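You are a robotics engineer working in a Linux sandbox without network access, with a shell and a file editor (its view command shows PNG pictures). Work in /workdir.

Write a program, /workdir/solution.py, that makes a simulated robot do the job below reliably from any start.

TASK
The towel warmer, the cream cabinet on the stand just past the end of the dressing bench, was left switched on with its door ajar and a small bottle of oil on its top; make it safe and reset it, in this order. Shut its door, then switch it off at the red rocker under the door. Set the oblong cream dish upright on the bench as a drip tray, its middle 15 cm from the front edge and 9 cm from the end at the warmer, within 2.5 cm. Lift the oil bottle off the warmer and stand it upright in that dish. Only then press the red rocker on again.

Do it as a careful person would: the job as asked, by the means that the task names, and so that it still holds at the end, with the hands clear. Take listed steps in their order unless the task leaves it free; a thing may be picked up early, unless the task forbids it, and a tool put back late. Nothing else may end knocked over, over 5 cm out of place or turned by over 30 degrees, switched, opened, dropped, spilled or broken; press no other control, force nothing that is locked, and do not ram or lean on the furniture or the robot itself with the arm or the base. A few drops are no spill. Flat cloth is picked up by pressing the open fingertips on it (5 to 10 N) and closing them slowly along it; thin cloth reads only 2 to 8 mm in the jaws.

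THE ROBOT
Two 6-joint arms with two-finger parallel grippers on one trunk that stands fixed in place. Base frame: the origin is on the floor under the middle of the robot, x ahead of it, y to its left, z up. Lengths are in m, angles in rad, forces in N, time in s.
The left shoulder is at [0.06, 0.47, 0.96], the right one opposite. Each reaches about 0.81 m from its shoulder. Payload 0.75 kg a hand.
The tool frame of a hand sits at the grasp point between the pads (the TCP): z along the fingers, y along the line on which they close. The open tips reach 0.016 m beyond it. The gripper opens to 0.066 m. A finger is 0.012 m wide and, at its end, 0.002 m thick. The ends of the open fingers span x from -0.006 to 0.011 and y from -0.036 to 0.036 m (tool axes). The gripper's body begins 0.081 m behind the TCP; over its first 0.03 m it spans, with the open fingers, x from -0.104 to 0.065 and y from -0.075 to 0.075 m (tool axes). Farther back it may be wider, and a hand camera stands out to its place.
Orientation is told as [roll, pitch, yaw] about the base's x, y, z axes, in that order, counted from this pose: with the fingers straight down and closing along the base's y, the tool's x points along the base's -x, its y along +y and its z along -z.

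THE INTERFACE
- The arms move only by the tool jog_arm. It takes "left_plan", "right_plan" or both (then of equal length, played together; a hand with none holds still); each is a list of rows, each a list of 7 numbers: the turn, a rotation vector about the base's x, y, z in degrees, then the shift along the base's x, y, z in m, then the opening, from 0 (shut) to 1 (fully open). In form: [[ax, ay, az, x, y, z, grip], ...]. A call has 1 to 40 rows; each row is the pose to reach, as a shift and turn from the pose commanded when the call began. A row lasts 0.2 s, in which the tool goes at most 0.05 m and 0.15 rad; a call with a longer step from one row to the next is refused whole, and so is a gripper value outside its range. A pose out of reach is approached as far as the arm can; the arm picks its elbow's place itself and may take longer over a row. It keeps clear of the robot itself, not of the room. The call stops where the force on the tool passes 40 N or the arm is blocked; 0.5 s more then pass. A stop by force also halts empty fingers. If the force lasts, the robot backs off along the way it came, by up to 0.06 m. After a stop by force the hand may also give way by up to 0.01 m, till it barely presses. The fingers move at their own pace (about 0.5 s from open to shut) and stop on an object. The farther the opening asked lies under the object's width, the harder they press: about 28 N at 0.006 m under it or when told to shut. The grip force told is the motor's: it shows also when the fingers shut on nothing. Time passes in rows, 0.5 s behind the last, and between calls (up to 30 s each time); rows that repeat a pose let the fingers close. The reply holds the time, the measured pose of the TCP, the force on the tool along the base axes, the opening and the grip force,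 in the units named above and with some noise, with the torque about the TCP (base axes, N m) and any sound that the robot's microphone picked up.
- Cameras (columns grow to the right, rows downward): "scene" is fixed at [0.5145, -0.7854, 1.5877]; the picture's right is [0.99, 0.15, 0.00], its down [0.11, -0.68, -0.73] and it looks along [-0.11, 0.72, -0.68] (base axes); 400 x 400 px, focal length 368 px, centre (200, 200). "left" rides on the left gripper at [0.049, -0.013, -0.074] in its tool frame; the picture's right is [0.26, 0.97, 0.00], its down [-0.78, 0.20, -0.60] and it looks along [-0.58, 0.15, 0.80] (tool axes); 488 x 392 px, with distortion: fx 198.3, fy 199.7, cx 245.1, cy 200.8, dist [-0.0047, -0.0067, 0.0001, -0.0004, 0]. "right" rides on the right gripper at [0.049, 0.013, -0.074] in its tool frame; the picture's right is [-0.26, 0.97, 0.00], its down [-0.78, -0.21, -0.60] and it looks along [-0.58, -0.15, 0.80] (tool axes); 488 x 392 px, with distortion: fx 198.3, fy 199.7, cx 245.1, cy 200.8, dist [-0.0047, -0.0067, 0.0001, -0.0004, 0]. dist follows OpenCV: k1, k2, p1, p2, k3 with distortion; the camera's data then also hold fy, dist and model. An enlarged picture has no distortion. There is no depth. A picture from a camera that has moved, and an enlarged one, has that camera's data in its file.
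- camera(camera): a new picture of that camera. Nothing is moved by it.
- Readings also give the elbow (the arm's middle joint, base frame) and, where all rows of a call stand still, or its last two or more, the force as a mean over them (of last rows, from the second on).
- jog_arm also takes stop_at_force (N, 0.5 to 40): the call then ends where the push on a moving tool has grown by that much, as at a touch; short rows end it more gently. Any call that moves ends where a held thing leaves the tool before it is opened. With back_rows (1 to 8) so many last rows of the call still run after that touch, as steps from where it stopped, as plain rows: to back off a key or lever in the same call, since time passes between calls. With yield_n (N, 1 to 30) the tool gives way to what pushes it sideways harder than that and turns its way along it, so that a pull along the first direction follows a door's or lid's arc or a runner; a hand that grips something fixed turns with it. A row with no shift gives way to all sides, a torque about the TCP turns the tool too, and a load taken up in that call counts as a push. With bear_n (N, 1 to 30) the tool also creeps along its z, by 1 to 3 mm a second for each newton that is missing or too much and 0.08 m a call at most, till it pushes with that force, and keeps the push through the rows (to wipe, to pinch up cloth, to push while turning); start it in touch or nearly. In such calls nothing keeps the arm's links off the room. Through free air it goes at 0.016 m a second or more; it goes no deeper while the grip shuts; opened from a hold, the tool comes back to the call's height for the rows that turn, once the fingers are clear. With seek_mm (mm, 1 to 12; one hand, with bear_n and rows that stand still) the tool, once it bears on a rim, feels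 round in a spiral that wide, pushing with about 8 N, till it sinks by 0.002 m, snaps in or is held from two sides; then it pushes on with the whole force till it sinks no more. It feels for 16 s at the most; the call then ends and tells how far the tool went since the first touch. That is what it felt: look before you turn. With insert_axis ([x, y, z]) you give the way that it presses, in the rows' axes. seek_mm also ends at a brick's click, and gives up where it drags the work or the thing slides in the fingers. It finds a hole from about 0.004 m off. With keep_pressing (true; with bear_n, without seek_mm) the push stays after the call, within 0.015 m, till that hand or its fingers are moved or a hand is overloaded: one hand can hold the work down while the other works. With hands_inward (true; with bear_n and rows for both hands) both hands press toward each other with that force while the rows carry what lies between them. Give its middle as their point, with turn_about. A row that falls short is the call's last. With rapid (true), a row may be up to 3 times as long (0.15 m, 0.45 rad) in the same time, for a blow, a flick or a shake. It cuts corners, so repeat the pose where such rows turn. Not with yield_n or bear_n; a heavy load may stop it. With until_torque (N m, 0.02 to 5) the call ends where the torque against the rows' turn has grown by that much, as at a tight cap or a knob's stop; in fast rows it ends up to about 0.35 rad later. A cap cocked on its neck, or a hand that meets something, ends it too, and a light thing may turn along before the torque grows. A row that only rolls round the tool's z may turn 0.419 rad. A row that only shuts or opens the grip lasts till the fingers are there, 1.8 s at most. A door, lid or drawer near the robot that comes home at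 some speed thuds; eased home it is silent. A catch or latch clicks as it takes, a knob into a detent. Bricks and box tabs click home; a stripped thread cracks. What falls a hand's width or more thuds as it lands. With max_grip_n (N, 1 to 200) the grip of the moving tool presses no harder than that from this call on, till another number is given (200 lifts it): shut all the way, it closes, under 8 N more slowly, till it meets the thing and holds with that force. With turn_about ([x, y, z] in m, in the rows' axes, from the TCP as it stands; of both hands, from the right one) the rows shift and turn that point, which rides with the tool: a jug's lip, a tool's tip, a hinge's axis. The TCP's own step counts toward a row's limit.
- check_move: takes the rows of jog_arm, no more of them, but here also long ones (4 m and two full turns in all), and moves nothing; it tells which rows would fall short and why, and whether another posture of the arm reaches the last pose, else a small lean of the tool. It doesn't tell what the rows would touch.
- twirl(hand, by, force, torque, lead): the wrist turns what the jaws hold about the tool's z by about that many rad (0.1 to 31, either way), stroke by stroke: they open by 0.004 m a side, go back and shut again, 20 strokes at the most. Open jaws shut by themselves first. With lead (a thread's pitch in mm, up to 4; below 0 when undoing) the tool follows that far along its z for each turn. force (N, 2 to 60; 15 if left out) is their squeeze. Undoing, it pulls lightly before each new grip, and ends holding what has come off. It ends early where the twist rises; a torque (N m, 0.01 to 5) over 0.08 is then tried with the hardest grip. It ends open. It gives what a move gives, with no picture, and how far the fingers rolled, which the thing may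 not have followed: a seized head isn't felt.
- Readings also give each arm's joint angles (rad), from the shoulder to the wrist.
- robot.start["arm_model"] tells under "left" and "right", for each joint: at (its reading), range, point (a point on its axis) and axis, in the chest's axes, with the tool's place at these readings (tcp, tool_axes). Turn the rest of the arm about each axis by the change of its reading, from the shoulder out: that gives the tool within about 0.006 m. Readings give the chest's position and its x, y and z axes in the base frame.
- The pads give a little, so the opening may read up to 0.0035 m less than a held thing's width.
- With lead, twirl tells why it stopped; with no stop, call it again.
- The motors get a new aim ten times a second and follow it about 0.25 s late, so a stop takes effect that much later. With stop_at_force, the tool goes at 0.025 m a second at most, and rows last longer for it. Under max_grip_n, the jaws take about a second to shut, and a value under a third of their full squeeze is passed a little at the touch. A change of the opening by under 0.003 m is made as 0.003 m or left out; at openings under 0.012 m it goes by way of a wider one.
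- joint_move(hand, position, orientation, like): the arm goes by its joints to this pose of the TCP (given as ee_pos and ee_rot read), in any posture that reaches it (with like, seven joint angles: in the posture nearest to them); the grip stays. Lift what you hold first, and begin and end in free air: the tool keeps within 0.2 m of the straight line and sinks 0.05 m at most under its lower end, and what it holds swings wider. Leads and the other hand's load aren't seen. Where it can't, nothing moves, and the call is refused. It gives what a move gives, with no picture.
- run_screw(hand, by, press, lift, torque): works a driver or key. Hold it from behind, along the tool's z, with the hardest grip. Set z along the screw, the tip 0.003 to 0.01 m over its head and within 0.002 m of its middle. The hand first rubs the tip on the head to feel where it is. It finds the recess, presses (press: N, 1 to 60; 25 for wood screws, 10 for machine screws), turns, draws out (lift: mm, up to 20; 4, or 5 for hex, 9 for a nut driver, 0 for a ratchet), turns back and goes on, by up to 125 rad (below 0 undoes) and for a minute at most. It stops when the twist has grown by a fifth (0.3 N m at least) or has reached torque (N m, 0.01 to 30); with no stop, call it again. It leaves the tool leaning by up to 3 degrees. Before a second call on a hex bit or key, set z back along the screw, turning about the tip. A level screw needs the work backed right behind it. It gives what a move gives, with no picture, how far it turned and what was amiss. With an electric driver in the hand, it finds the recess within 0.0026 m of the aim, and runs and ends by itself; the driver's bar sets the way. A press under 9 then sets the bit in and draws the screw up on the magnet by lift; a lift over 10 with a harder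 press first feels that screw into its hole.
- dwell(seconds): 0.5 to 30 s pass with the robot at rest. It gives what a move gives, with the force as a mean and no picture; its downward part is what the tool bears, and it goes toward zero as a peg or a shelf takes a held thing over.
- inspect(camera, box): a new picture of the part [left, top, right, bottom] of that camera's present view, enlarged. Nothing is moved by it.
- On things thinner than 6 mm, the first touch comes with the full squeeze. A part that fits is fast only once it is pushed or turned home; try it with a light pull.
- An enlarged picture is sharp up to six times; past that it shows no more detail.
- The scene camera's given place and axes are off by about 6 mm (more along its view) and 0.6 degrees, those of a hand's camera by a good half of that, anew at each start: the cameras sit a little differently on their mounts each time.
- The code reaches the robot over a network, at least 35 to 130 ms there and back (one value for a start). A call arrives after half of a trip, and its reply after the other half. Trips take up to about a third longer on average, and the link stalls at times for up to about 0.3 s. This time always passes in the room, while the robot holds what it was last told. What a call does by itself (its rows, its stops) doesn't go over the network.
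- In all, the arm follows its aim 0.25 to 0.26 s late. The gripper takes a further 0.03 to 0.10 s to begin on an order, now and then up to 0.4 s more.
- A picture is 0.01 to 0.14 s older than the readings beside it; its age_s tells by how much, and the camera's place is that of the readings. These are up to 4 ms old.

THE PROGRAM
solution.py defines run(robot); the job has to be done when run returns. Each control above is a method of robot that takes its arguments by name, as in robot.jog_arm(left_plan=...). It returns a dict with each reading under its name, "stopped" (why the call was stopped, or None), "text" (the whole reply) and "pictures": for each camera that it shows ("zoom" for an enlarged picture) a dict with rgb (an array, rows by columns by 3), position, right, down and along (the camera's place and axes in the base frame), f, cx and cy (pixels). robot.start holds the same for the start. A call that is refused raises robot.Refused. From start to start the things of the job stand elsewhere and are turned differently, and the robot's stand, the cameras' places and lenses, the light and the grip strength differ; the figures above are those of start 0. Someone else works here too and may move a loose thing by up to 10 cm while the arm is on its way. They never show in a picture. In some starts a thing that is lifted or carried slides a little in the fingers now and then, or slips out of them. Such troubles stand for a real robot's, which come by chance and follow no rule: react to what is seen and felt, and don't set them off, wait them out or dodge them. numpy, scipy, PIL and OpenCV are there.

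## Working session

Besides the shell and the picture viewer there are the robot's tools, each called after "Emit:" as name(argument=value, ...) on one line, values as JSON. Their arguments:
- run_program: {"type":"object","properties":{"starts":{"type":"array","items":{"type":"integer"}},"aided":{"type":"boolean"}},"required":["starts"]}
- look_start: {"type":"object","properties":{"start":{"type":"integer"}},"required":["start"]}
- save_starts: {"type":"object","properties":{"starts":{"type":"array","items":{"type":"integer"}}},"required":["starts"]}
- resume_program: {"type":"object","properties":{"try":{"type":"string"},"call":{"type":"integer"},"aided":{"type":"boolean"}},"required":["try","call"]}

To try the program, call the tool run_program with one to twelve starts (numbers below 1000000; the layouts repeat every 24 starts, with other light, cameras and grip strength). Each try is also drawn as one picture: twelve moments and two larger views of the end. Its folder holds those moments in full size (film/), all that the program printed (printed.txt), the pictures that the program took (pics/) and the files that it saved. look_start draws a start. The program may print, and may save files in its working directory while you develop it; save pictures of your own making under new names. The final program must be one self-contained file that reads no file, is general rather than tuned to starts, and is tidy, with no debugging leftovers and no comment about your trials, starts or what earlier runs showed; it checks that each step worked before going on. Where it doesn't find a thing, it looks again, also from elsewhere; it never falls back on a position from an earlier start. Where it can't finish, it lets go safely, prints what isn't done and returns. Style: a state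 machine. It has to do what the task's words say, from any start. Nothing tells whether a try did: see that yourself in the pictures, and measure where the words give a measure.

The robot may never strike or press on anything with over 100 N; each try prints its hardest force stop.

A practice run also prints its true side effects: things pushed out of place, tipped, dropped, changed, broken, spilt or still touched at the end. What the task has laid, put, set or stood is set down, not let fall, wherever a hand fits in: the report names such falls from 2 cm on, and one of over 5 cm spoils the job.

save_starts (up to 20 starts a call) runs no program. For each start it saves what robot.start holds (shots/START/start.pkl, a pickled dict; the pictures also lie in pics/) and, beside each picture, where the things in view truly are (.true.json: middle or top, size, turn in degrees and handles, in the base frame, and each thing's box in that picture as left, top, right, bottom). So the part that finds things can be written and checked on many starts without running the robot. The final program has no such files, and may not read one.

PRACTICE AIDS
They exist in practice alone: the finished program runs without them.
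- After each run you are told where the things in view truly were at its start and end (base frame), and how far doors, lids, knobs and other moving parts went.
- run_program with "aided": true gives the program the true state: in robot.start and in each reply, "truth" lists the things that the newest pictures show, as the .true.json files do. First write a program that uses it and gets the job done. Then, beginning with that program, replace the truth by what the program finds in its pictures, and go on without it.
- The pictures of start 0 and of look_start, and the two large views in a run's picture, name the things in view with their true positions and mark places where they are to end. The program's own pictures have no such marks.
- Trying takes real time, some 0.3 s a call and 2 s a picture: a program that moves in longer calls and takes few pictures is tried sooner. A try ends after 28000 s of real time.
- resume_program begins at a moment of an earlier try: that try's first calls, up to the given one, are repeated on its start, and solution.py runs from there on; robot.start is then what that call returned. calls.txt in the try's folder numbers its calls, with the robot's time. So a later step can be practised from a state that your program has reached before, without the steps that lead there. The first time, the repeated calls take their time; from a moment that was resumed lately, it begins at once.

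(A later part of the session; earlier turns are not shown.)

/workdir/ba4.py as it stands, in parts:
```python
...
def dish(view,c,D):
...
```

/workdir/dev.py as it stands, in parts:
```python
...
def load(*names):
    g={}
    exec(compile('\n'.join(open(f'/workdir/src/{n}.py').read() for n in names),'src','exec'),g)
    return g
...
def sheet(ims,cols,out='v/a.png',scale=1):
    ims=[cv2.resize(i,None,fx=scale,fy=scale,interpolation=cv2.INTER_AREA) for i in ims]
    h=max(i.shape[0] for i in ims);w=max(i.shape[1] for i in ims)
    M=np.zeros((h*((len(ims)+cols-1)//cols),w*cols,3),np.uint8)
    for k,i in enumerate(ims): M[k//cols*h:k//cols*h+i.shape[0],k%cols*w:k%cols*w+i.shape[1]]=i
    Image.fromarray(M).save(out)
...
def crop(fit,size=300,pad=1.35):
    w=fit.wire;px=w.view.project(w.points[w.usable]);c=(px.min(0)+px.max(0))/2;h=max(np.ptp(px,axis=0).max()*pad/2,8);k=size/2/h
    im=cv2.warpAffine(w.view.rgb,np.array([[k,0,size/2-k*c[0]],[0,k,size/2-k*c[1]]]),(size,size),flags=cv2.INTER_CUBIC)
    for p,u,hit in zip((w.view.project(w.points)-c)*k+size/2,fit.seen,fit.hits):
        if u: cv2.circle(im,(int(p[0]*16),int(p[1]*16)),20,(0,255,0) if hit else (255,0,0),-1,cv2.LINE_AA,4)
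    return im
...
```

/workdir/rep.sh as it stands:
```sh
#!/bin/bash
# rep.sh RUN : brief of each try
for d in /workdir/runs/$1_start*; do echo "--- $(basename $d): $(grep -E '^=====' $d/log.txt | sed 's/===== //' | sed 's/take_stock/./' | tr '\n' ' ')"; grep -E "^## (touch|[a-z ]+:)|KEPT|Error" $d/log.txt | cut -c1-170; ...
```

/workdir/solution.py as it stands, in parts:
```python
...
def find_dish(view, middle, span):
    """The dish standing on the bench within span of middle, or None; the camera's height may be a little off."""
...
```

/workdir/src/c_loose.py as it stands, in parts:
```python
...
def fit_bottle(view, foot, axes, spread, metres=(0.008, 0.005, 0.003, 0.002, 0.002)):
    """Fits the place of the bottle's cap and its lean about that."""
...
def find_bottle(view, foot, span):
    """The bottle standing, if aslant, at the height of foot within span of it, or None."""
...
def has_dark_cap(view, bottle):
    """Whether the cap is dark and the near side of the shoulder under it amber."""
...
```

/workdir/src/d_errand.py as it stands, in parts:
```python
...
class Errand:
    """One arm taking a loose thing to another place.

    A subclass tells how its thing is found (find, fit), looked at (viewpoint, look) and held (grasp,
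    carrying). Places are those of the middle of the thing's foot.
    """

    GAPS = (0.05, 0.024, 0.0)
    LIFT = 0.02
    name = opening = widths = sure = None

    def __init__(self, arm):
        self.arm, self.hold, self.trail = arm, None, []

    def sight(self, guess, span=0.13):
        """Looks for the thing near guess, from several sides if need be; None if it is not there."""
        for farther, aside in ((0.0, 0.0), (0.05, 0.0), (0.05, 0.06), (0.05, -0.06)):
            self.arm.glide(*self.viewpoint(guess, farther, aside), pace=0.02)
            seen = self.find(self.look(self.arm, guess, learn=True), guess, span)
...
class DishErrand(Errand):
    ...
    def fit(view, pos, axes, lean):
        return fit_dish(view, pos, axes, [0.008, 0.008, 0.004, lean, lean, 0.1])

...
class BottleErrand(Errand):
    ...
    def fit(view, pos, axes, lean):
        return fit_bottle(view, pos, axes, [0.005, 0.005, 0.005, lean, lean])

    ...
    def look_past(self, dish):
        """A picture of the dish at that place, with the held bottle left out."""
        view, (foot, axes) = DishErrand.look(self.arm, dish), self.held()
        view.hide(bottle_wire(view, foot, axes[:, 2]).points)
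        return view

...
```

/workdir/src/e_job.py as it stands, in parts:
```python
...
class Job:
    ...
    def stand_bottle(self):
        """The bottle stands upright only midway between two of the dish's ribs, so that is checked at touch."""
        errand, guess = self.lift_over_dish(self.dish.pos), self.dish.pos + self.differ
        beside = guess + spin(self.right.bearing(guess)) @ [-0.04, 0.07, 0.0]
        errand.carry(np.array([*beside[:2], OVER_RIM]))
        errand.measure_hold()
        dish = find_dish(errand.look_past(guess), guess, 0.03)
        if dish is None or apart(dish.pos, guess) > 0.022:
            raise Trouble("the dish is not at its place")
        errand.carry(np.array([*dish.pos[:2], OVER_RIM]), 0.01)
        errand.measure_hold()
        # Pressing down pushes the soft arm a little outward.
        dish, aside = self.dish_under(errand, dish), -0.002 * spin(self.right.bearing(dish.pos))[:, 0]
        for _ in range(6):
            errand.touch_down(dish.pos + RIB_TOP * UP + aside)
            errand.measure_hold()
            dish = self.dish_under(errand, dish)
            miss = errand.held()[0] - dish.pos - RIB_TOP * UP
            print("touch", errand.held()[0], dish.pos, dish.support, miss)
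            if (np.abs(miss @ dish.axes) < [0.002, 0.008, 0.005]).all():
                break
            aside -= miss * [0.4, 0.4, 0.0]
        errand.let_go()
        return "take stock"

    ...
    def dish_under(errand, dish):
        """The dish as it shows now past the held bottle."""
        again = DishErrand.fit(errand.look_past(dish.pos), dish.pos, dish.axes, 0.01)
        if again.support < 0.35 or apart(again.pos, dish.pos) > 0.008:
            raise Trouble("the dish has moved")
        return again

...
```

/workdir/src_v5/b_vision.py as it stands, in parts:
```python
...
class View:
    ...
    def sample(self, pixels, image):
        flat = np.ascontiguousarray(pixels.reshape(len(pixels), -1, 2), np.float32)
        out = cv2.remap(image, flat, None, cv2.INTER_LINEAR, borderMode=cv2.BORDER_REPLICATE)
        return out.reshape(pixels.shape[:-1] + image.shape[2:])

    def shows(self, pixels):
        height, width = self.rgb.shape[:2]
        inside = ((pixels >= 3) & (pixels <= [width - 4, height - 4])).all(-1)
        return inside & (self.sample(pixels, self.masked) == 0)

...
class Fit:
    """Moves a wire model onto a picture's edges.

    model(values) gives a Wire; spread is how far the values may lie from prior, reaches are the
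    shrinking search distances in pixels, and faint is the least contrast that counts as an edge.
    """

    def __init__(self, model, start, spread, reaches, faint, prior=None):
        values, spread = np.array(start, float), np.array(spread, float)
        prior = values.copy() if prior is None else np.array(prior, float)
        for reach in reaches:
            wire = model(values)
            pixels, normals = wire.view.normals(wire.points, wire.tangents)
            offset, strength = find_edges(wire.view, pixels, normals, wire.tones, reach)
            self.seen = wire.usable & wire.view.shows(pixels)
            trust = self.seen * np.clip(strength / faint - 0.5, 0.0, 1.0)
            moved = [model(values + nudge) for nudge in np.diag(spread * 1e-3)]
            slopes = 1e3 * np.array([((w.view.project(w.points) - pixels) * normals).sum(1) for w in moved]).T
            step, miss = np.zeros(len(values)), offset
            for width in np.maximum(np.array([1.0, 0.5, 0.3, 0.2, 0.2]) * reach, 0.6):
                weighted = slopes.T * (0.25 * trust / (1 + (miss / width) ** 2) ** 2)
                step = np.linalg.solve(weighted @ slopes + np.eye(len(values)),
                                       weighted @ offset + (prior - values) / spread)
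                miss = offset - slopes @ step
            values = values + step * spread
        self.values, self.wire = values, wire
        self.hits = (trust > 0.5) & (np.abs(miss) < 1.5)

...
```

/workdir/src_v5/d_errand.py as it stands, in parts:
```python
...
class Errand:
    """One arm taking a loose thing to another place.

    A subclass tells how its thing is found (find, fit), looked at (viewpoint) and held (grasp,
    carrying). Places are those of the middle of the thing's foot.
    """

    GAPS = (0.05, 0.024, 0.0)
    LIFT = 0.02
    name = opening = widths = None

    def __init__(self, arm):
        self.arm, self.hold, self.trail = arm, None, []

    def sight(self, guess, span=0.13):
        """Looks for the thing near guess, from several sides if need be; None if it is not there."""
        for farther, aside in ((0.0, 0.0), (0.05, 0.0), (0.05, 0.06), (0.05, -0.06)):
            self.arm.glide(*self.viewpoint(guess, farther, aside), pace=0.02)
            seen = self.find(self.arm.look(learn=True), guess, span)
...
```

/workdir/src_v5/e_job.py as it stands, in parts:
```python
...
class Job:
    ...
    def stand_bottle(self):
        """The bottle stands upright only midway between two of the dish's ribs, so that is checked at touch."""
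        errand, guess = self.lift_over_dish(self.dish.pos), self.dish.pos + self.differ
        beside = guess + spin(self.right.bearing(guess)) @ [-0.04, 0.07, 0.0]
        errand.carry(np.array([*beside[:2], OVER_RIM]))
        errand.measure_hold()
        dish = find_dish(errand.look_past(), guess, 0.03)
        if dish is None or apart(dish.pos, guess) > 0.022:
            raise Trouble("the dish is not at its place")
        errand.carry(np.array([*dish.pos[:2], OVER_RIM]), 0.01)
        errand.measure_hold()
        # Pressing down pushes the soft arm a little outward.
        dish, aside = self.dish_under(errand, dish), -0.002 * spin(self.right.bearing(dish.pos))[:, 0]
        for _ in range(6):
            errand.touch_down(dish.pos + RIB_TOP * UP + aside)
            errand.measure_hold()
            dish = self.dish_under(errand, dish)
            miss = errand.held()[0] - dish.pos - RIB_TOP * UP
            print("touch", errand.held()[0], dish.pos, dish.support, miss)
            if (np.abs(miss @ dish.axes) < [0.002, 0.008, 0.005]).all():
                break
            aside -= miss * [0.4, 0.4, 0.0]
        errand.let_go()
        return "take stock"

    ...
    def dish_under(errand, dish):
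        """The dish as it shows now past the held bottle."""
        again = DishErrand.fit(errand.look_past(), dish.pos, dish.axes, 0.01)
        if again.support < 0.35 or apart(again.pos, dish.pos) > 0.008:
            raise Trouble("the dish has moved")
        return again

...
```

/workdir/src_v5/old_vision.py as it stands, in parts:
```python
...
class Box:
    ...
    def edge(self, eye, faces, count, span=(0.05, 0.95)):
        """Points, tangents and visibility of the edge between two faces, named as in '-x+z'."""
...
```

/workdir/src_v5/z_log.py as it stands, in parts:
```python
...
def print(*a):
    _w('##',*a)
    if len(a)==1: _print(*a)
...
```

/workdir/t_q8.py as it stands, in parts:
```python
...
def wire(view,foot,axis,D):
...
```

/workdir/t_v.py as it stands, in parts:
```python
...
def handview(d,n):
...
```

Emit:
run_program(starts=[63,61,1004,1012,1015,1002,1014,57], aided=true)

```text
start 63: the program ran to its end; ended at 327 s after 286 calls; force stops 0; side effects: none; picture: runs/025_start63/film.png
truly, at the start (base frame, m): towel warmer door middle [0.488, 0.393, 0.999], turned to 25.0 degrees (shut 0.0, open 110.0); soap dish middle [0.662, -0.259, 0.862], turned 180.0 degrees; dressing bench top top [0.84, -0.76, 0.85], turned -180.0 degrees; oil dropper bottle middle [0.63, 0.29, 1.18], turned 180.0 degrees; lid middle [0.63, 0.29, 1.214], turned -180.0 degrees
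truly, at the end (base frame, m): towel warmer door middle [0.577, 0.379, 0.999], turned to 0.0 degrees (shut 0.0, open 110.0); towel warmer switch middle [0.578, 0.23, 0.834], turned to 7.0 degrees (shut -7.0, open 7.0); soap dish middle [0.603, -0.081, 0.862], turned 180.0 degrees; oil dropper bottle middle [0.603, -0.081, 0.899], turned 141.0 degrees
truly, parts that move: towel warmer door turns from 0 (shut) to 110 (open) degrees: 25 at the start, 0 to 25 on the way, 0 at the end; towel warmer switch turns from -7 (shut) to 7 (open) degrees: 7 at the start, -7 to 7 on the way, 7 at the end; bench top left drawer slides from 0 (shut) to 430 (open) mm: 0 at the start, 0 to 0 on the way, 0 at the end
fetch the bottle: the bottle is not where it was
done

start 61: the program ran to its end; ended at 286 s after 245 calls; force stops 0; side effects: none; picture: runs/025_start61/film.png
truly, at the start (base frame, m): towel warmer door middle [0.388, 0.293, 0.999], turned to 25.0 degrees (shut 0.0, open 110.0); soap dish middle [0.458, -0.288, 0.862], turned 180.0 degrees; oil dropper bottle middle [0.53, 0.19, 1.18], turned 180.0 degrees; lid middle [0.53, 0.19, 1.214], turned -180.0 degrees
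truly, at the end (base frame, m): towel warmer door middle [0.477, 0.279, 0.999], turned to 0.0 degrees (shut 0.0, open 110.0); towel warmer switch middle [0.478, 0.13, 0.834], turned to 7.0 degrees (shut -7.0, open 7.0); soap dish middle [0.507, -0.186, 0.862], turned 180.0 degrees; oil dropper bottle middle [0.506, -0.187, 0.899], turned 139.0 degrees
truly, parts that move: towel warmer door turns from 0 (shut) to 110 (open) degrees: 25 at the start, 0 to 25 on the way, 0 at the end; towel warmer switch turns from -7 (shut) to 7 (open) degrees: 7 at the start, -7 to 7 on the way, 7 at the end; bench top left drawer slides from 0 (shut) to 430 (open) mm: 0 at the start, 0 to 0 on the way, 0 at the end
done

start 1004: the program ran to its end; ended at 340 s after 256 calls; force stops 0; side effects: none; picture: runs/025_start1004/film.png
truly, at the start (base frame, m): towel warmer door middle [0.538, 0.293, 0.999], turned to 25.0 degrees (shut 0.0, open 110.0); soap dish middle [0.693, -0.356, 0.862], turned 180.0 degrees; dressing bench top top [0.89, -0.86, 0.85], turned -180.0 degrees; oil dropper bottle middle [0.68, 0.19, 1.18], turned 180.0 degrees
truly, at the end (base frame, m): towel warmer door middle [0.627, 0.279, 0.999], turned to 0.0 degrees (shut 0.0, open 110.0); towel warmer switch middle [0.628, 0.13, 0.834], turned to 7.0 degrees (shut -7.0, open 7.0); soap dish middle [0.65, -0.184, 0.862], turned 180.0 degrees; oil dropper bottle middle [0.649, -0.184, 0.899], turned 145.0 degrees
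truly, parts that move: towel warmer door turns from 0 (shut) to 110 (open) degrees: 25 at the start, 0 to 25 on the way, 0 at the end; towel warmer switch turns from -7 (shut) to 7 (open) degrees: 7 at the start, -7 to 7 on the way, 7 at the end; bench top left drawer slides from 0 (shut) to 430 (open) mm: 0 at the start, 0 to 0 on the way, 0 at the end
done

start 1012: the program ran to its end; ended at 350 s after 293 calls; force stops 0; side effects: none; picture: runs/025_start1012/film.png
truly, at the start (base frame, m): towel warmer door middle [0.438, 0.443, 0.999], turned to 25.0 degrees (shut 0.0, open 110.0); soap dish middle [0.482, -0.242, 0.862], turned 180.0 degrees; dressing bench top top [0.79, -0.71, 0.85], turned -180.0 degrees; oil dropper bottle middle [0.58, 0.34, 1.18], turned 180.0 degrees; lid middle [0.58, 0.34, 1.214], turned -180.0 degrees
truly, at the end (base frame, m): towel warmer door middle [0.527, 0.429, 0.999], turned to 0.0 degrees (shut 0.0, open 110.0); towel warmer switch middle [0.528, 0.28, 0.834], turned to 7.0 degrees (shut -7.0, open 7.0); soap dish middle [0.556, -0.034, 0.862], turned 180.0 degrees; oil dropper bottle middle [0.556, -0.034, 0.899], turned 127.0 degrees
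truly, parts that move: towel warmer door turns from 0 (shut) to 110 (open) degrees: 25 at the start, 0 to 25 on the way, 0 at the end; towel warmer switch turns from -7 (shut) to 7 (open) degrees: 7 at the start, -7 to 7 on the way, 7 at the end; bench top left drawer slides from 0 (shut) to 430 (open) mm: 0 at the start, 0 to 0 on the way, 0 at the end
done

start 1015: the program ran to its end; ended at 286 s after 234 calls; force stops 0; side effects: none; picture: runs/025_start1015/film.png
truly, at the start (base frame, m): towel warmer door middle [0.438, 0.443, 0.999], turned to 25.0 degrees (shut 0.0, open 110.0); soap dish middle [0.622, -0.184, 0.862], turned 180.0 degrees; dressing bench top top [0.79, -0.71, 0.85], turned -180.0 degrees; oil dropper bottle middle [0.58, 0.34, 1.18], turned 180.0 degrees; lid middle [0.58, 0.34, 1.214], turned -180.0 degrees
truly, at the end (base frame, m): towel warmer door middle [0.527, 0.429, 0.999], turned to 0.0 degrees (shut 0.0, open 110.0); towel warmer switch middle [0.528, 0.28, 0.834], turned to 7.0 degrees (shut -7.0, open 7.0); soap dish middle [0.549, -0.038, 0.862], turned -180.0 degrees; oil dropper bottle middle [0.55, -0.039, 0.899], turned 136.0 degrees
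truly, parts that move: towel warmer door turns from 0 (shut) to 110 (open) degrees: 25 at the start, 0 to 25 on the way, 0 at the end; towel warmer switch turns from -7 (shut) to 7 (open) degrees: 7 at the start, -7 to 7 on the way, 7 at the end; bench top left drawer slides from 0 (shut) to 430 (open) mm: 0 at the start, 0 to 0 on the way, 0 at the end
done

start 1002: the program ran to its end; ended at 307 s after 253 calls; force stops 0; side effects: none; picture: runs/025_start1002/film.png
truly, at the start (base frame, m): towel warmer door middle [0.438, 0.343, 0.999], turned to 25.0 degrees (shut 0.0, open 110.0); soap dish middle [0.564, -0.249, 0.862], turned 180.0 degrees; dressing bench top top [0.79, -0.81, 0.85], turned -180.0 degrees; oil dropper bottle middle [0.58, 0.24, 1.18], turned 180.0 degrees; lid middle [0.58, 0.24, 1.214], turned -180.0 degrees
truly, at the end (base frame, m): towel warmer door middle [0.527, 0.329, 0.999], turned to 0.0 degrees (shut 0.0, open 110.0); towel warmer switch middle [0.528, 0.18, 0.834], turned to 7.0 degrees (shut -7.0, open 7.0); soap dish middle [0.554, -0.132, 0.862], turned -179.0 degrees; oil dropper bottle middle [0.555, -0.132, 0.899], turned 140.0 degrees
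truly, parts that move: towel warmer door turns from 0 (shut) to 110 (open) degrees: 25 at the start, 0 to 25 on the way, 0 at the end; towel warmer switch turns from -7 (shut) to 7 (open) degrees: 7 at the start, -7 to 7 on the way, 7 at the end; bench top left drawer slides from 0 (shut) to 430 (open) mm: 0 at the start, 0 to 0 on the way, 0 at the end
done

start 1014: the program ran to its end; ended at 308 s after 265 calls; force stops 0; side effects: none; picture: runs/025_start1014/film.png
truly, at the start (base frame, m): towel warmer door middle [0.538, 0.343, 0.999], turned to 25.0 degrees (shut 0.0, open 110.0); soap dish middle [0.558, -0.358, 0.862], turned 180.0 degrees; dressing bench top top [0.89, -0.81, 0.85], turned -180.0 degrees; oil dropper bottle middle [0.68, 0.24, 1.18], turned 180.0 degrees; lid middle [0.68, 0.24, 1.214], turned -180.0 degrees
truly, at the end (base frame, m): towel warmer door middle [0.627, 0.329, 0.999], turned to 0.0 degrees (shut 0.0, open 110.0); towel warmer switch middle [0.628, 0.18, 0.834], turned to 7.0 degrees (shut -7.0, open 7.0); soap dish middle [0.651, -0.132, 0.862], turned -180.0 degrees; oil dropper bottle middle [0.649, -0.132, 0.899], turned 145.0 degrees
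truly, parts that move: towel warmer door turns from 0 (shut) to 110 (open) degrees: 25 at the start, 0 to 25 on the way, 0 at the end; towel warmer switch turns from -7 (shut) to 7 (open) degrees: 7 at the start, -7 to 7 on the way, 7 at the end; bench top left drawer slides from 0 (shut) to 430 (open) mm: 0 at the start, 0 to 0 on the way, 0 at the end
done

start 57: the program ran to its end; ended at 283 s after 237 calls; force stops 0; side effects: none; picture: runs/025_start57/film.png
truly, at the start (base frame, m): towel warmer door middle [0.538, 0.293, 0.999], turned to 25.0 degrees (shut 0.0, open 110.0); soap dish middle [0.545, -0.335, 0.862], turned -180.0 degrees; dressing bench top top [0.89, -0.86, 0.85], turned -180.0 degrees; oil dropper bottle middle [0.68, 0.19, 1.18], turned 180.0 degrees
truly, at the end (base frame, m): towel warmer door middle [0.627, 0.279, 0.999], turned to 0.0 degrees (shut 0.0, open 110.0); towel warmer switch middle [0.628, 0.13, 0.834], turned to 7.0 degrees (shut -7.0, open 7.0); soap dish middle [0.653, -0.182, 0.862], turned 180.0 degrees; dressing bench top top [0.89, -0.86, 0.85], turned -180.0 degrees; oil dropper bottle middle [0.653, -0.184, 0.899], turned 157.0 degrees
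truly, parts that move: towel warmer door turns from 0 (shut) to 110 (open) degrees: 25 at the start, 0 to 25 on the way, 0 at the end; towel warmer switch turns from -7 (shut) to 7 (open) degrees: 7 at the start, -7 to 7 on the way, 7 at the end; bench top left drawer slides from 0 (shut) to 430 (open) mm: 0 at the start, 0 to 0 on the way, 0 at the end
done
```

```bash
cd /workdir && ./rep.sh 025 | cut -c1-150; grep -E "sight bottle|follow bottle|hold bottle|##" runs/025_start63/log.txt | sed -n 5,32p | cut -c1-170
```

```text
--- 025_start1002: survey shut_door switch_off . set_dish . fetch_bottle . stand_bottle . switch_on look_over withdraw 
## touch [ 0.5575 -0.1383  0.8591] [ 0.5552 -0.1361  0.8493] 0.8088235294117647 [ 0.0023 -0.0022  0.0002]
## touch [ 0.5529 -0.1349  0.8591] [ 0.5561 -0.1359  0.8491] 0.8382352941176471 [-0.0032  0.0009  0.0005]
## touch [ 0.5564 -0.1361  0.8591] [ 0.5562 -0.1357  0.8491] 0.7647058823529411 [ 0.0002 -0.0004  0.0005]
      truth bottle [0.555, -0.132, 0.899] 0
--- 025_start1004: survey shut_door switch_off . set_dish . fetch_bottle . stand_bottle . switch_on look_over withdraw 
## touch [ 0.6474 -0.1814  0.8594] [ 0.6491 -0.1806  0.8504] 0.6323529411764706 [-0.0017 -0.0008 -0.0006]
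      truth bottle [0.649, -0.184, 0.899] 3
--- 025_start1012: survey shut_door switch_off . set_dish . fetch_bottle . stand_bottle . stand_bottle . switch_on look_over withdraw 
## touch [ 0.5541 -0.0317  0.8567] [ 0.5516 -0.0311  0.8474] 0.6470588235294118 [ 0.0025 -0.0007 -0.0002]
## touch [ 0.5499 -0.0308  0.8568] [ 0.5516 -0.031   0.8474] 0.6911764705882353 [-0.0017  0.0003 -0.0001]
## touch [ 0.5542 -0.0326  0.8566] [ 0.553  -0.0326  0.8473] 0.6470588235294118 [ 0.0011  0.     -0.0002]
      truth bottle [0.556, -0.034, 0.899] 0
--- 025_start1014: survey shut_door switch_off . set_dish . fetch_bottle . stand_bottle . switch_on look_over withdraw 
## touch [ 0.6521 -0.1344  0.8581] [ 0.6492 -0.1345  0.8485] 0.6617647058823529 [0.0029 0.     0.0001]
## touch [ 0.6473 -0.1327  0.8581] [ 0.6495 -0.1344  0.8487] 0.6911764705882353 [-0.0022  0.0017 -0.0001]
## touch [ 0.6473 -0.135   0.8578] [ 0.6488 -0.1345  0.8486] 0.6176470588235294 [-0.0015 -0.0005 -0.0003]
      truth bottle [0.649, -0.132, 0.899] 1
--- 025_start1015: survey shut_door switch_off . set_dish . fetch_bottle . stand_bottle . switch_on look_over withdraw 
## touch [ 0.5586 -0.0415  0.8651] [ 0.557  -0.0407  0.8558] 0.6323529411764706 [ 0.0017 -0.0008 -0.0001]
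      truth bottle [0.55, -0.039, 0.899] 0
--- 025_start57: survey shut_door switch_off . set_dish . fetch_bottle . stand_bottle . switch_on look_over withdraw 
## touch [ 0.6594 -0.1855  0.8642] [ 0.6597 -0.1837  0.8543] 0.6764705882352942 [-0.0003 -0.0018  0.0003]
      truth bottle [0.653, -0.184, 0.899] 0
--- 025_start61: survey shut_door switch_off . set_dish . fetch_bottle . stand_bottle . switch_on look_over withdraw 
## touch [ 0.4953 -0.1773  0.8532] [ 0.4968 -0.1765  0.8434] 0.8235294117647058 [-0.0015 -0.0008  0.0003]
      truth bottle [0.506, -0.187, 0.899] 0
--- 025_start63: survey shut_door switch_off . set_dish . fetch_bottle . fetch_bottle . stand_bottle . switch_on look_over withdraw 
## fetch the bottle: the bottle is not where it was
## touch [ 0.6009 -0.078   0.8576] [ 0.5999 -0.0782  0.848 ] 0.7058823529411765 [0.001  0.0001 0.0001]
      truth bottle [0.603, -0.081, 0.899] 0
[118] sight bottle (array([0.6309, 0.2813, 1.1395]), -0.0, 0.82, 2.0)
[122] follow bottle (array([0.6307, 0.2804, 1.1398]), -0.0, 0.8, 1.6)
[125] follow bottle (array([0.6307, 0.2806, 1.1399]), -0.0, 0.78, 1.2)
[128] follow bottle None
[142] sight bottle None
## fetch the bottle: the bottle is not where it was
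## stock [ 0.5998 -0.0799  0.8485] [ 0.0004  0.0015 -0.0015] 0.9338235294117647 [0.6254 0.2935 1.1387] 0.8775510204081632 0.03336416525758397
[161] sight bottle (array([0.6496, 0.2799, 1.1404]), -0.0, 0.9, 14.6)
[165] follow bottle (array([0.6316, 0.2808, 1.1396]), -0.0, 0.82, 0.2)
[168] follow bottle (array([0.6314, 0.2806, 1.1396]), -0.0, 0.76, 0.3)
[171] follow bottle (array([0.6313, 0.2807, 1.1399]), -0.0, 0.76, 0.3)
[175] hold bottle d=[ 0.3 -2.2 -0.4] turn=[-0.  -0.7  0. ] up=[-0.012 -0.011  1.   ] foot=[0.6306 0.2799 1.1596]  0.88
[177] hold bottle d=[-1.6  1.8  4.3] turn=[-0.4 -2.5  1.3] up=[-0.041  0.028  0.999] foot=[0.4818 0.0954 1.1611]  0.85
[180] hold bottle d=[ 0.3  0.  -2.5] turn=[-0.1  1.6  0.1] up=[ 0.017 -0.014  1.   ] foot=[0.4789 0.06   0.9791]  0.79
[182] hold bottle d=[-0.5  0.5  2. ] turn=[-0.  -0.8  0.2] up=[-0.018 -0.003  1.   ] foot=[0.4829 0.057  0.851 ]  0.79
[186] hold bottle d=[ 1.6 -1.9 -3.4] turn=[ 0.4  1.8 -1.6] up=[0.046 0.007 0.999] foot=[0.5025 0.0703 0.8156]  0.82
## stock [ 0.5998 -0.0799  0.8485] [ 0.0004  0.0015 -0.0015] 0.9411764705882353 [0.5074 0.075  0.7994] 0.9512195121951219 0.006267074588613178
[209] sight bottle (array([0.5066, 0.077 , 0.7959]), 0.001, 0.98, 2.7)
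[212] follow bottle (array([0.507 , 0.0776, 0.7953]), 0.001, 0.76, 2.6)
[214] follow bottle (array([0.507 , 0.0768, 0.7956]), 0.001, 0.9, 2.6)
[216] follow bottle (array([0.5065, 0.076 , 0.7967]), 0.001, 0.8, 2.5)
[220] hold bottle d=[ 2.5 -1.1 -0.6] turn=[ 0.6 -1.7 -0.8] up=[-0.037 -0.01   0.999] foot=[0.5065 0.0729 0.8163]  0.83
[224] hold bottle d=[-0.4 -0.2  0.2] turn=[-0.2 -0.4  0.2] up=[-0.005 -0.015  1.   ] foot=[ 0.5308 -0.0424  0.895 ]  0.89
[227] hold bottle d=[0.5 0.  0.6] turn=[-0.  0.  0.] up=[ 0.002 -0.003  1.   ] foot=[ 0.6009 -0.0772  0.8886]  0.86
[230] hold bottle d=[ 0.3  0.9 -0.2] turn=[ 0.1  0.4 -0.1] up=[0.002 0.013 1.   ] foot=[ 0.5997 -0.0812  0.873 ]  0.86
[241] hold bottle d=[-1.3 -0.2 -1.2] turn=[-0.1  0.2  0.2] up=[-0.017  0.005  1.   ] foot=[ 0.6009 -0.078   0.8576]  0.85
## touch [ 0.6009 -0.078   0.8576] [ 0.5999 -0.0782  0.848 ] 0.7058823529411765 [0.001  0.0001 0.0001]
## stock [ 0.5999 -0.0795  0.8487] [ 0.0005  0.0019 -0.0013] 0.8602941176470589 [ 0.6029 -0.0798  0.8588] 0.975609756097561 0.04089740993996681
```

```bash
cd /workdir && python -c "
from dev import *
import json
d='runs/025_start63/pics/'
sc=np.array(json.load(open(d+'000_scene.json'))['position'])
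fs=[f for f in sorted(glob.glob(d+'*.png')) if np.linalg.norm(np.array(json.load(open(f[:-3]+'json'))['position'])-sc)>.05 and 'right' not in f and 125<int(f[-15:].split('/')[-1][:3])<215]
print([f.split('/')[-1] for f in fs])
fs=[f for f in fs if 'zoom' in f][:15]
sheet([np.array(Image.open(f).convert('RGB')) for f in fs],5,scale=0.65)
"
```

```text
['132_left.png', '133_zoom.png', '135_left.png', '136_zoom.png', '140_left.png', '141_zoom.png', '143_left.png', '144_zoom.png', '146_left.png', '147_zoom.png', '152_left.png', '153_zoom.png', '155_left.png', '156_zoom.png', '158_left.png', '159_zoom.png', '162_left.png', '163_zoom.png', '176_left.png', '177_zoom.png', '179_left.png', '180_zoom.png', '182_left.png', '183_zoom.png', '187_left.png', '188_zoom.png', '190_left.png', '191_zoom.png', '193_left.png', '194_zoom.png', '199_zoom.png', '201_zoom.png', '205_zoom.png', '207_zoom.png', '211_zoom.png']
```

View /workdir/v/a.png

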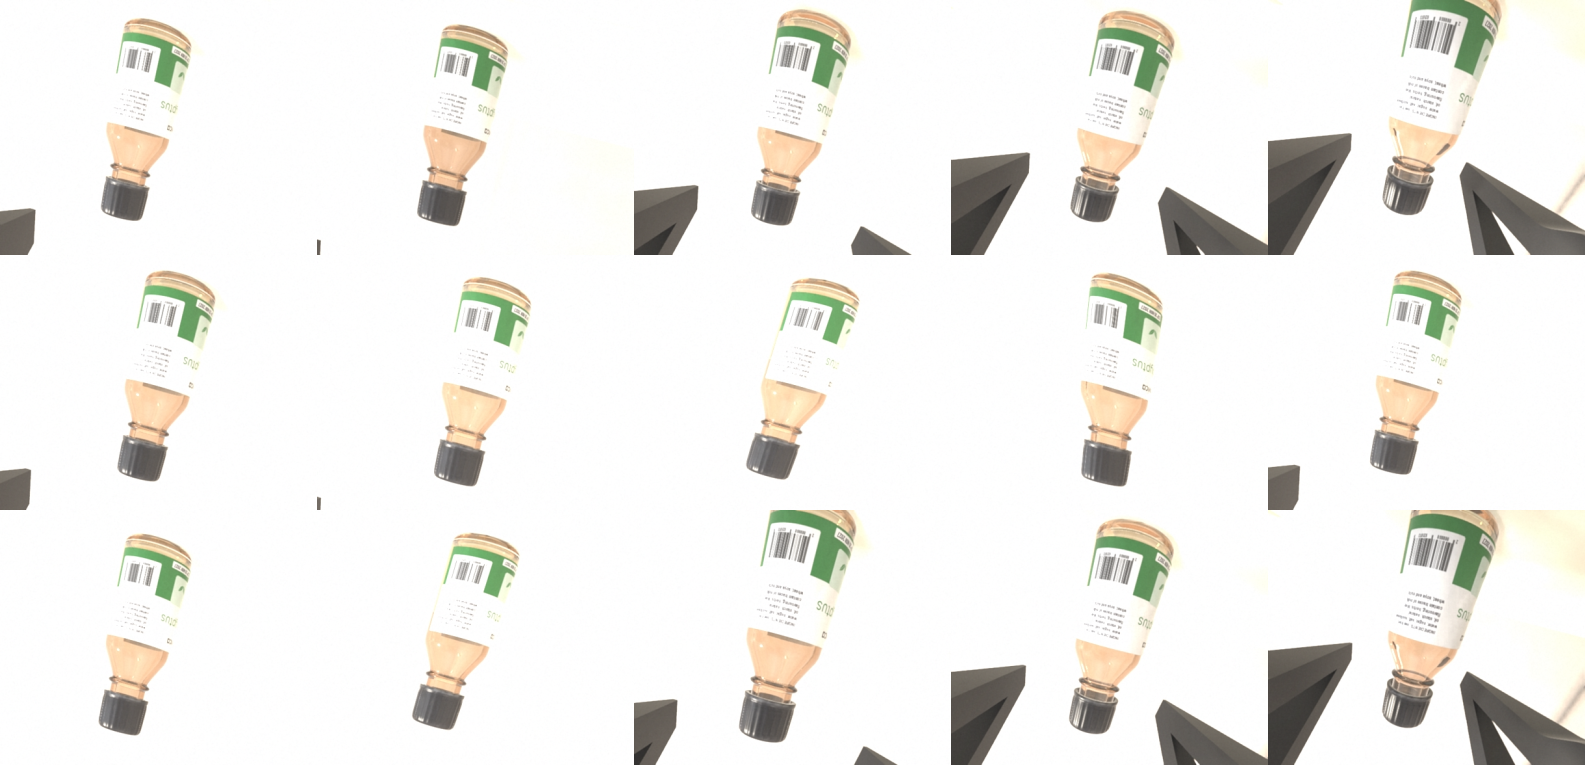

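```bash
cd /workdir && python - <<'EOF'
def sub(f,a,b,n=1):
    s=open(f).read();assert s.count(a)>=1,(f,a);open(f,'w').write(s.replace(a,b,n))
sub('src/b_vision.py','''            self.seen = wire.usable & wire.view.shows(pixels)
''','''            burnt = (strength < faint) & (wire.view.sample(pixels, wire.view.rgb).min(-1) > 245)
            self.seen = wire.usable & wire.view.shows(pixels) & ~burnt
''')
EOF
cat > t_burn.py <<'EOF'
from t_v import *
import re
ims=[]
for d in ('runs/022_start63','runs/025_start63'):
    LOG=pickle.load(open(d+'/log.pkl','rb'))
    for c,side,pos,axes,w,pose,off in LOG:
        if side=='left' and pos[2]>1.15 and w>0.05:
            v,pose=handview(d,c);g0=np.array([0.631,0.2806,1.14])
            a=find_bottle(v,np.array([0.6255,0.2933,1.14]),0.13) if pose[0][0]<0.56 else None
            b=fit_bottle(v,g0+[0.002,-0.002,0],np.eye(3),[0.005]*3+[.01]*2)
            print(d[-11:],c,round(pose[0][0],3),a and (a.pos.round(4),round(a.support,2),round(np.degrees(a.tilt),1)),'| fit',b.pos.round(4),round(b.support,2),b.fit.hits.sum(),has_dark_cap(v,b));ims.append(crop(b.fit,200))
sheet(ims,8)
EOF
python t_burn.py
```

```text
022_start63 100 0.524 (array([0.6332, 0.2804, 1.1398]), np.float64(0.98), np.float64(0.9)) | fit [0.6338 0.2805 1.1399] 0.98 67 True
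022_start63 103 0.585 None | fit [0.6331 0.28   1.1405] 0.97 47 False
022_start63 107 0.533 None | fit [0.6337 0.2799 1.1398] 0.77 41 False
022_start63 109 0.484 (array([0.6343, 0.28  , 1.1389]), np.float64(0.95), np.float64(0.6)) | fit [0.6343 0.2801 1.139 ] 0.87 60 True
022_start63 111 0.465 (array([0.6348, 0.2818, 1.1385]), np.float64(0.91), np.float64(0.4)) | fit [0.6343 0.2813 1.1386] 0.89 49 True
022_start63 113 0.498 (array([0.6348, 0.2803, 1.1392]), np.float64(0.97), np.float64(0.4)) | fit [0.6346 0.2803 1.1393] 0.94 48 True
022_start63 125 0.525 (array([0.6334, 0.2812, 1.1394]), np.float64(0.92), np.float64(0.6)) | fit [0.6338 0.2811 1.1395] 0.92 59 True
022_start63 127 0.477 None | fit [0.6346 0.2812 1.1389] 0.97 45 False
022_start63 129 0.458 None | fit [0.6342 0.2818 1.1383] 0.87 43 False
022_start63 131 0.485 (array([0.6383, 0.2808, 1.1396]), np.float64(0.84), np.float64(4.4)) | fit [0.6351 0.2812 1.1393] 0.94 46 True
022_start63 143 0.528 (array([0.6338, 0.2816, 1.1397]), np.float64(0.9), np.float64(0.6)) | fit [0.6341 0.2815 1.1397] 0.88 55 True
022_start63 145 0.479 None | fit [0.6346 0.2815 1.1387] 0.9 43 False
022_start63 147 0.46 (array([0.6352, 0.2822, 1.1384]), np.float64(0.93), np.float64(0.1)) | fit [0.6344 0.282  1.1385] 0.93 43 True
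022_start63 149 0.485 None | fit [0.6346 0.2814 1.1392] 0.84 41 False
022_start63 161 0.524 (array([0.6336, 0.282 , 1.1392]), np.float64(1.0), np.float64(1.0)) | fit [0.6343 0.282  1.1393] 0.98 65 True
022_start63 164 0.588 None | fit [0.6329 0.2819 1.1398] 0.89 53 True
022_start63 168 0.531 (array([0.6333, 0.2822, 1.1392]), np.float64(0.82), np.float64(0.7)) | fit [0.6337 0.2821 1.1393] 0.77 56 True
022_start63 170 0.487 None | fit [0.6347 0.2819 1.1386] 0.87 43 False
022_start63 172 0.468 (array([0.6348, 0.2829, 1.1381]), np.float64(0.89), np.float64(0.3)) | fit [0.6344 0.2824 1.1383] 0.94 50 True
022_start63 174 0.494 None | fit [0.6346 0.2812 1.1389] 0.9 45 False
025_start63 114 0.526 (array([0.6338, 0.2794, 1.1397]), np.float64(0.97), np.float64(0.5)) | fit [0.634  0.2796 1.1397] 0.97 47 True
025_start63 117 0.475 (array([0.6347, 0.2797, 1.1387]), np.float64(0.94), np.float64(0.4)) | fit [0.6344 0.28   1.1388] 0.94 52 True
025_start63 121 0.584 None | fit [0.6325 0.2802 1.1399] 0.98 69 True
025_start63 124 0.608 None | fit [0.6323 0.2803 1.14  ] 0.92 57 True
025_start63 127 0.631 None | fit [0.632  0.2801 1.1402] 0.83 38 True
025_start63 132 0.529 (array([0.6332, 0.2796, 1.1392]), np.float64(0.93), np.float64(0.5)) | fit [0.6335 0.2796 1.1393] 0.87 47 True
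025_start63 135 0.484 (array([0.6343, 0.2795, 1.1384]), np.float64(0.97), np.float64(0.2)) | fit [0.6341 0.2796 1.1385] 0.93 45 True
025_start63 138 0.463 (array([0.6339, 0.2815, 1.1377]), np.float64(0.95), np.float64(0.8)) | fit [0.6339 0.2809 1.1378] 0.98 70 True
025_start63 141 0.491 (array([0.6342, 0.2799, 1.139 ]), np.float64(0.98), np.float64(0.7)) | fit [0.6344 0.2799 1.1391] 0.95 66 True
025_start63 154 0.524 (array([0.6339, 0.2799, 1.1389]), np.float64(0.97), np.float64(0.4)) | fit [0.6341 0.28   1.139 ] 0.9 45 True
025_start63 157 0.476 (array([0.6343, 0.28  , 1.1384]), np.float64(0.92), np.float64(0.5)) | fit [0.6343 0.2801 1.1384] 0.87 61 True
025_start63 160 0.458 (array([0.6346, 0.2807, 1.1378]), np.float64(0.93), np.float64(0.1)) | fit [0.6341 0.2807 1.138 ] 0.9 44 True
025_start63 164 0.584 None | fit [0.6325 0.2804 1.1394] 1.0 52 False
025_start63 167 0.608 None | fit [0.6325 0.2802 1.1394] 0.89 52 True
025_start63 170 0.631 None | fit [0.6319 0.2805 1.1398] 0.83 41 True
```

```bash
cd /workdir && cp src_v5/d_arm.py src_v5/d_errand.py src/ && python - <<'EOF'
def sub(f,a,b,n=1):
    s=open(f).read();assert s.count(a)>=1,(f,a);open(f,'w').write(s.replace(a,b,n))
sub('src/e_job.py','find_dish(errand.look_past(guess), guess, 0.03)','find_dish(errand.look_past(), guess, 0.03)')
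sub('src/e_job.py','DishErrand.fit(errand.look_past(dish.pos), dish.pos','DishErrand.fit(errand.look_past(), dish.pos')
sub('src/d_errand.py','''    name = opening = widths = None
''','''    name = opening = widths = sure = None
''')
sub('src/b_vision.py','''    shrinking search distances in pixels, and faint is the least contrast that counts as an edge.
''','''    shrinking search distances in pixels, and faint is the least contrast that counts as an edge.
    Places burnt out by glare count as out of view.
''')
EOF
./mkd.sh; python -c "import ast;ast.parse(open('/workdir/solution.py').read())"; diff src/e_job.py src_v5/e_job.py | head -5
```

```text
71c71
<         if angle is None or angle > 0.035:
---
>         if angle is None or angle > 0.025:
98c98
```

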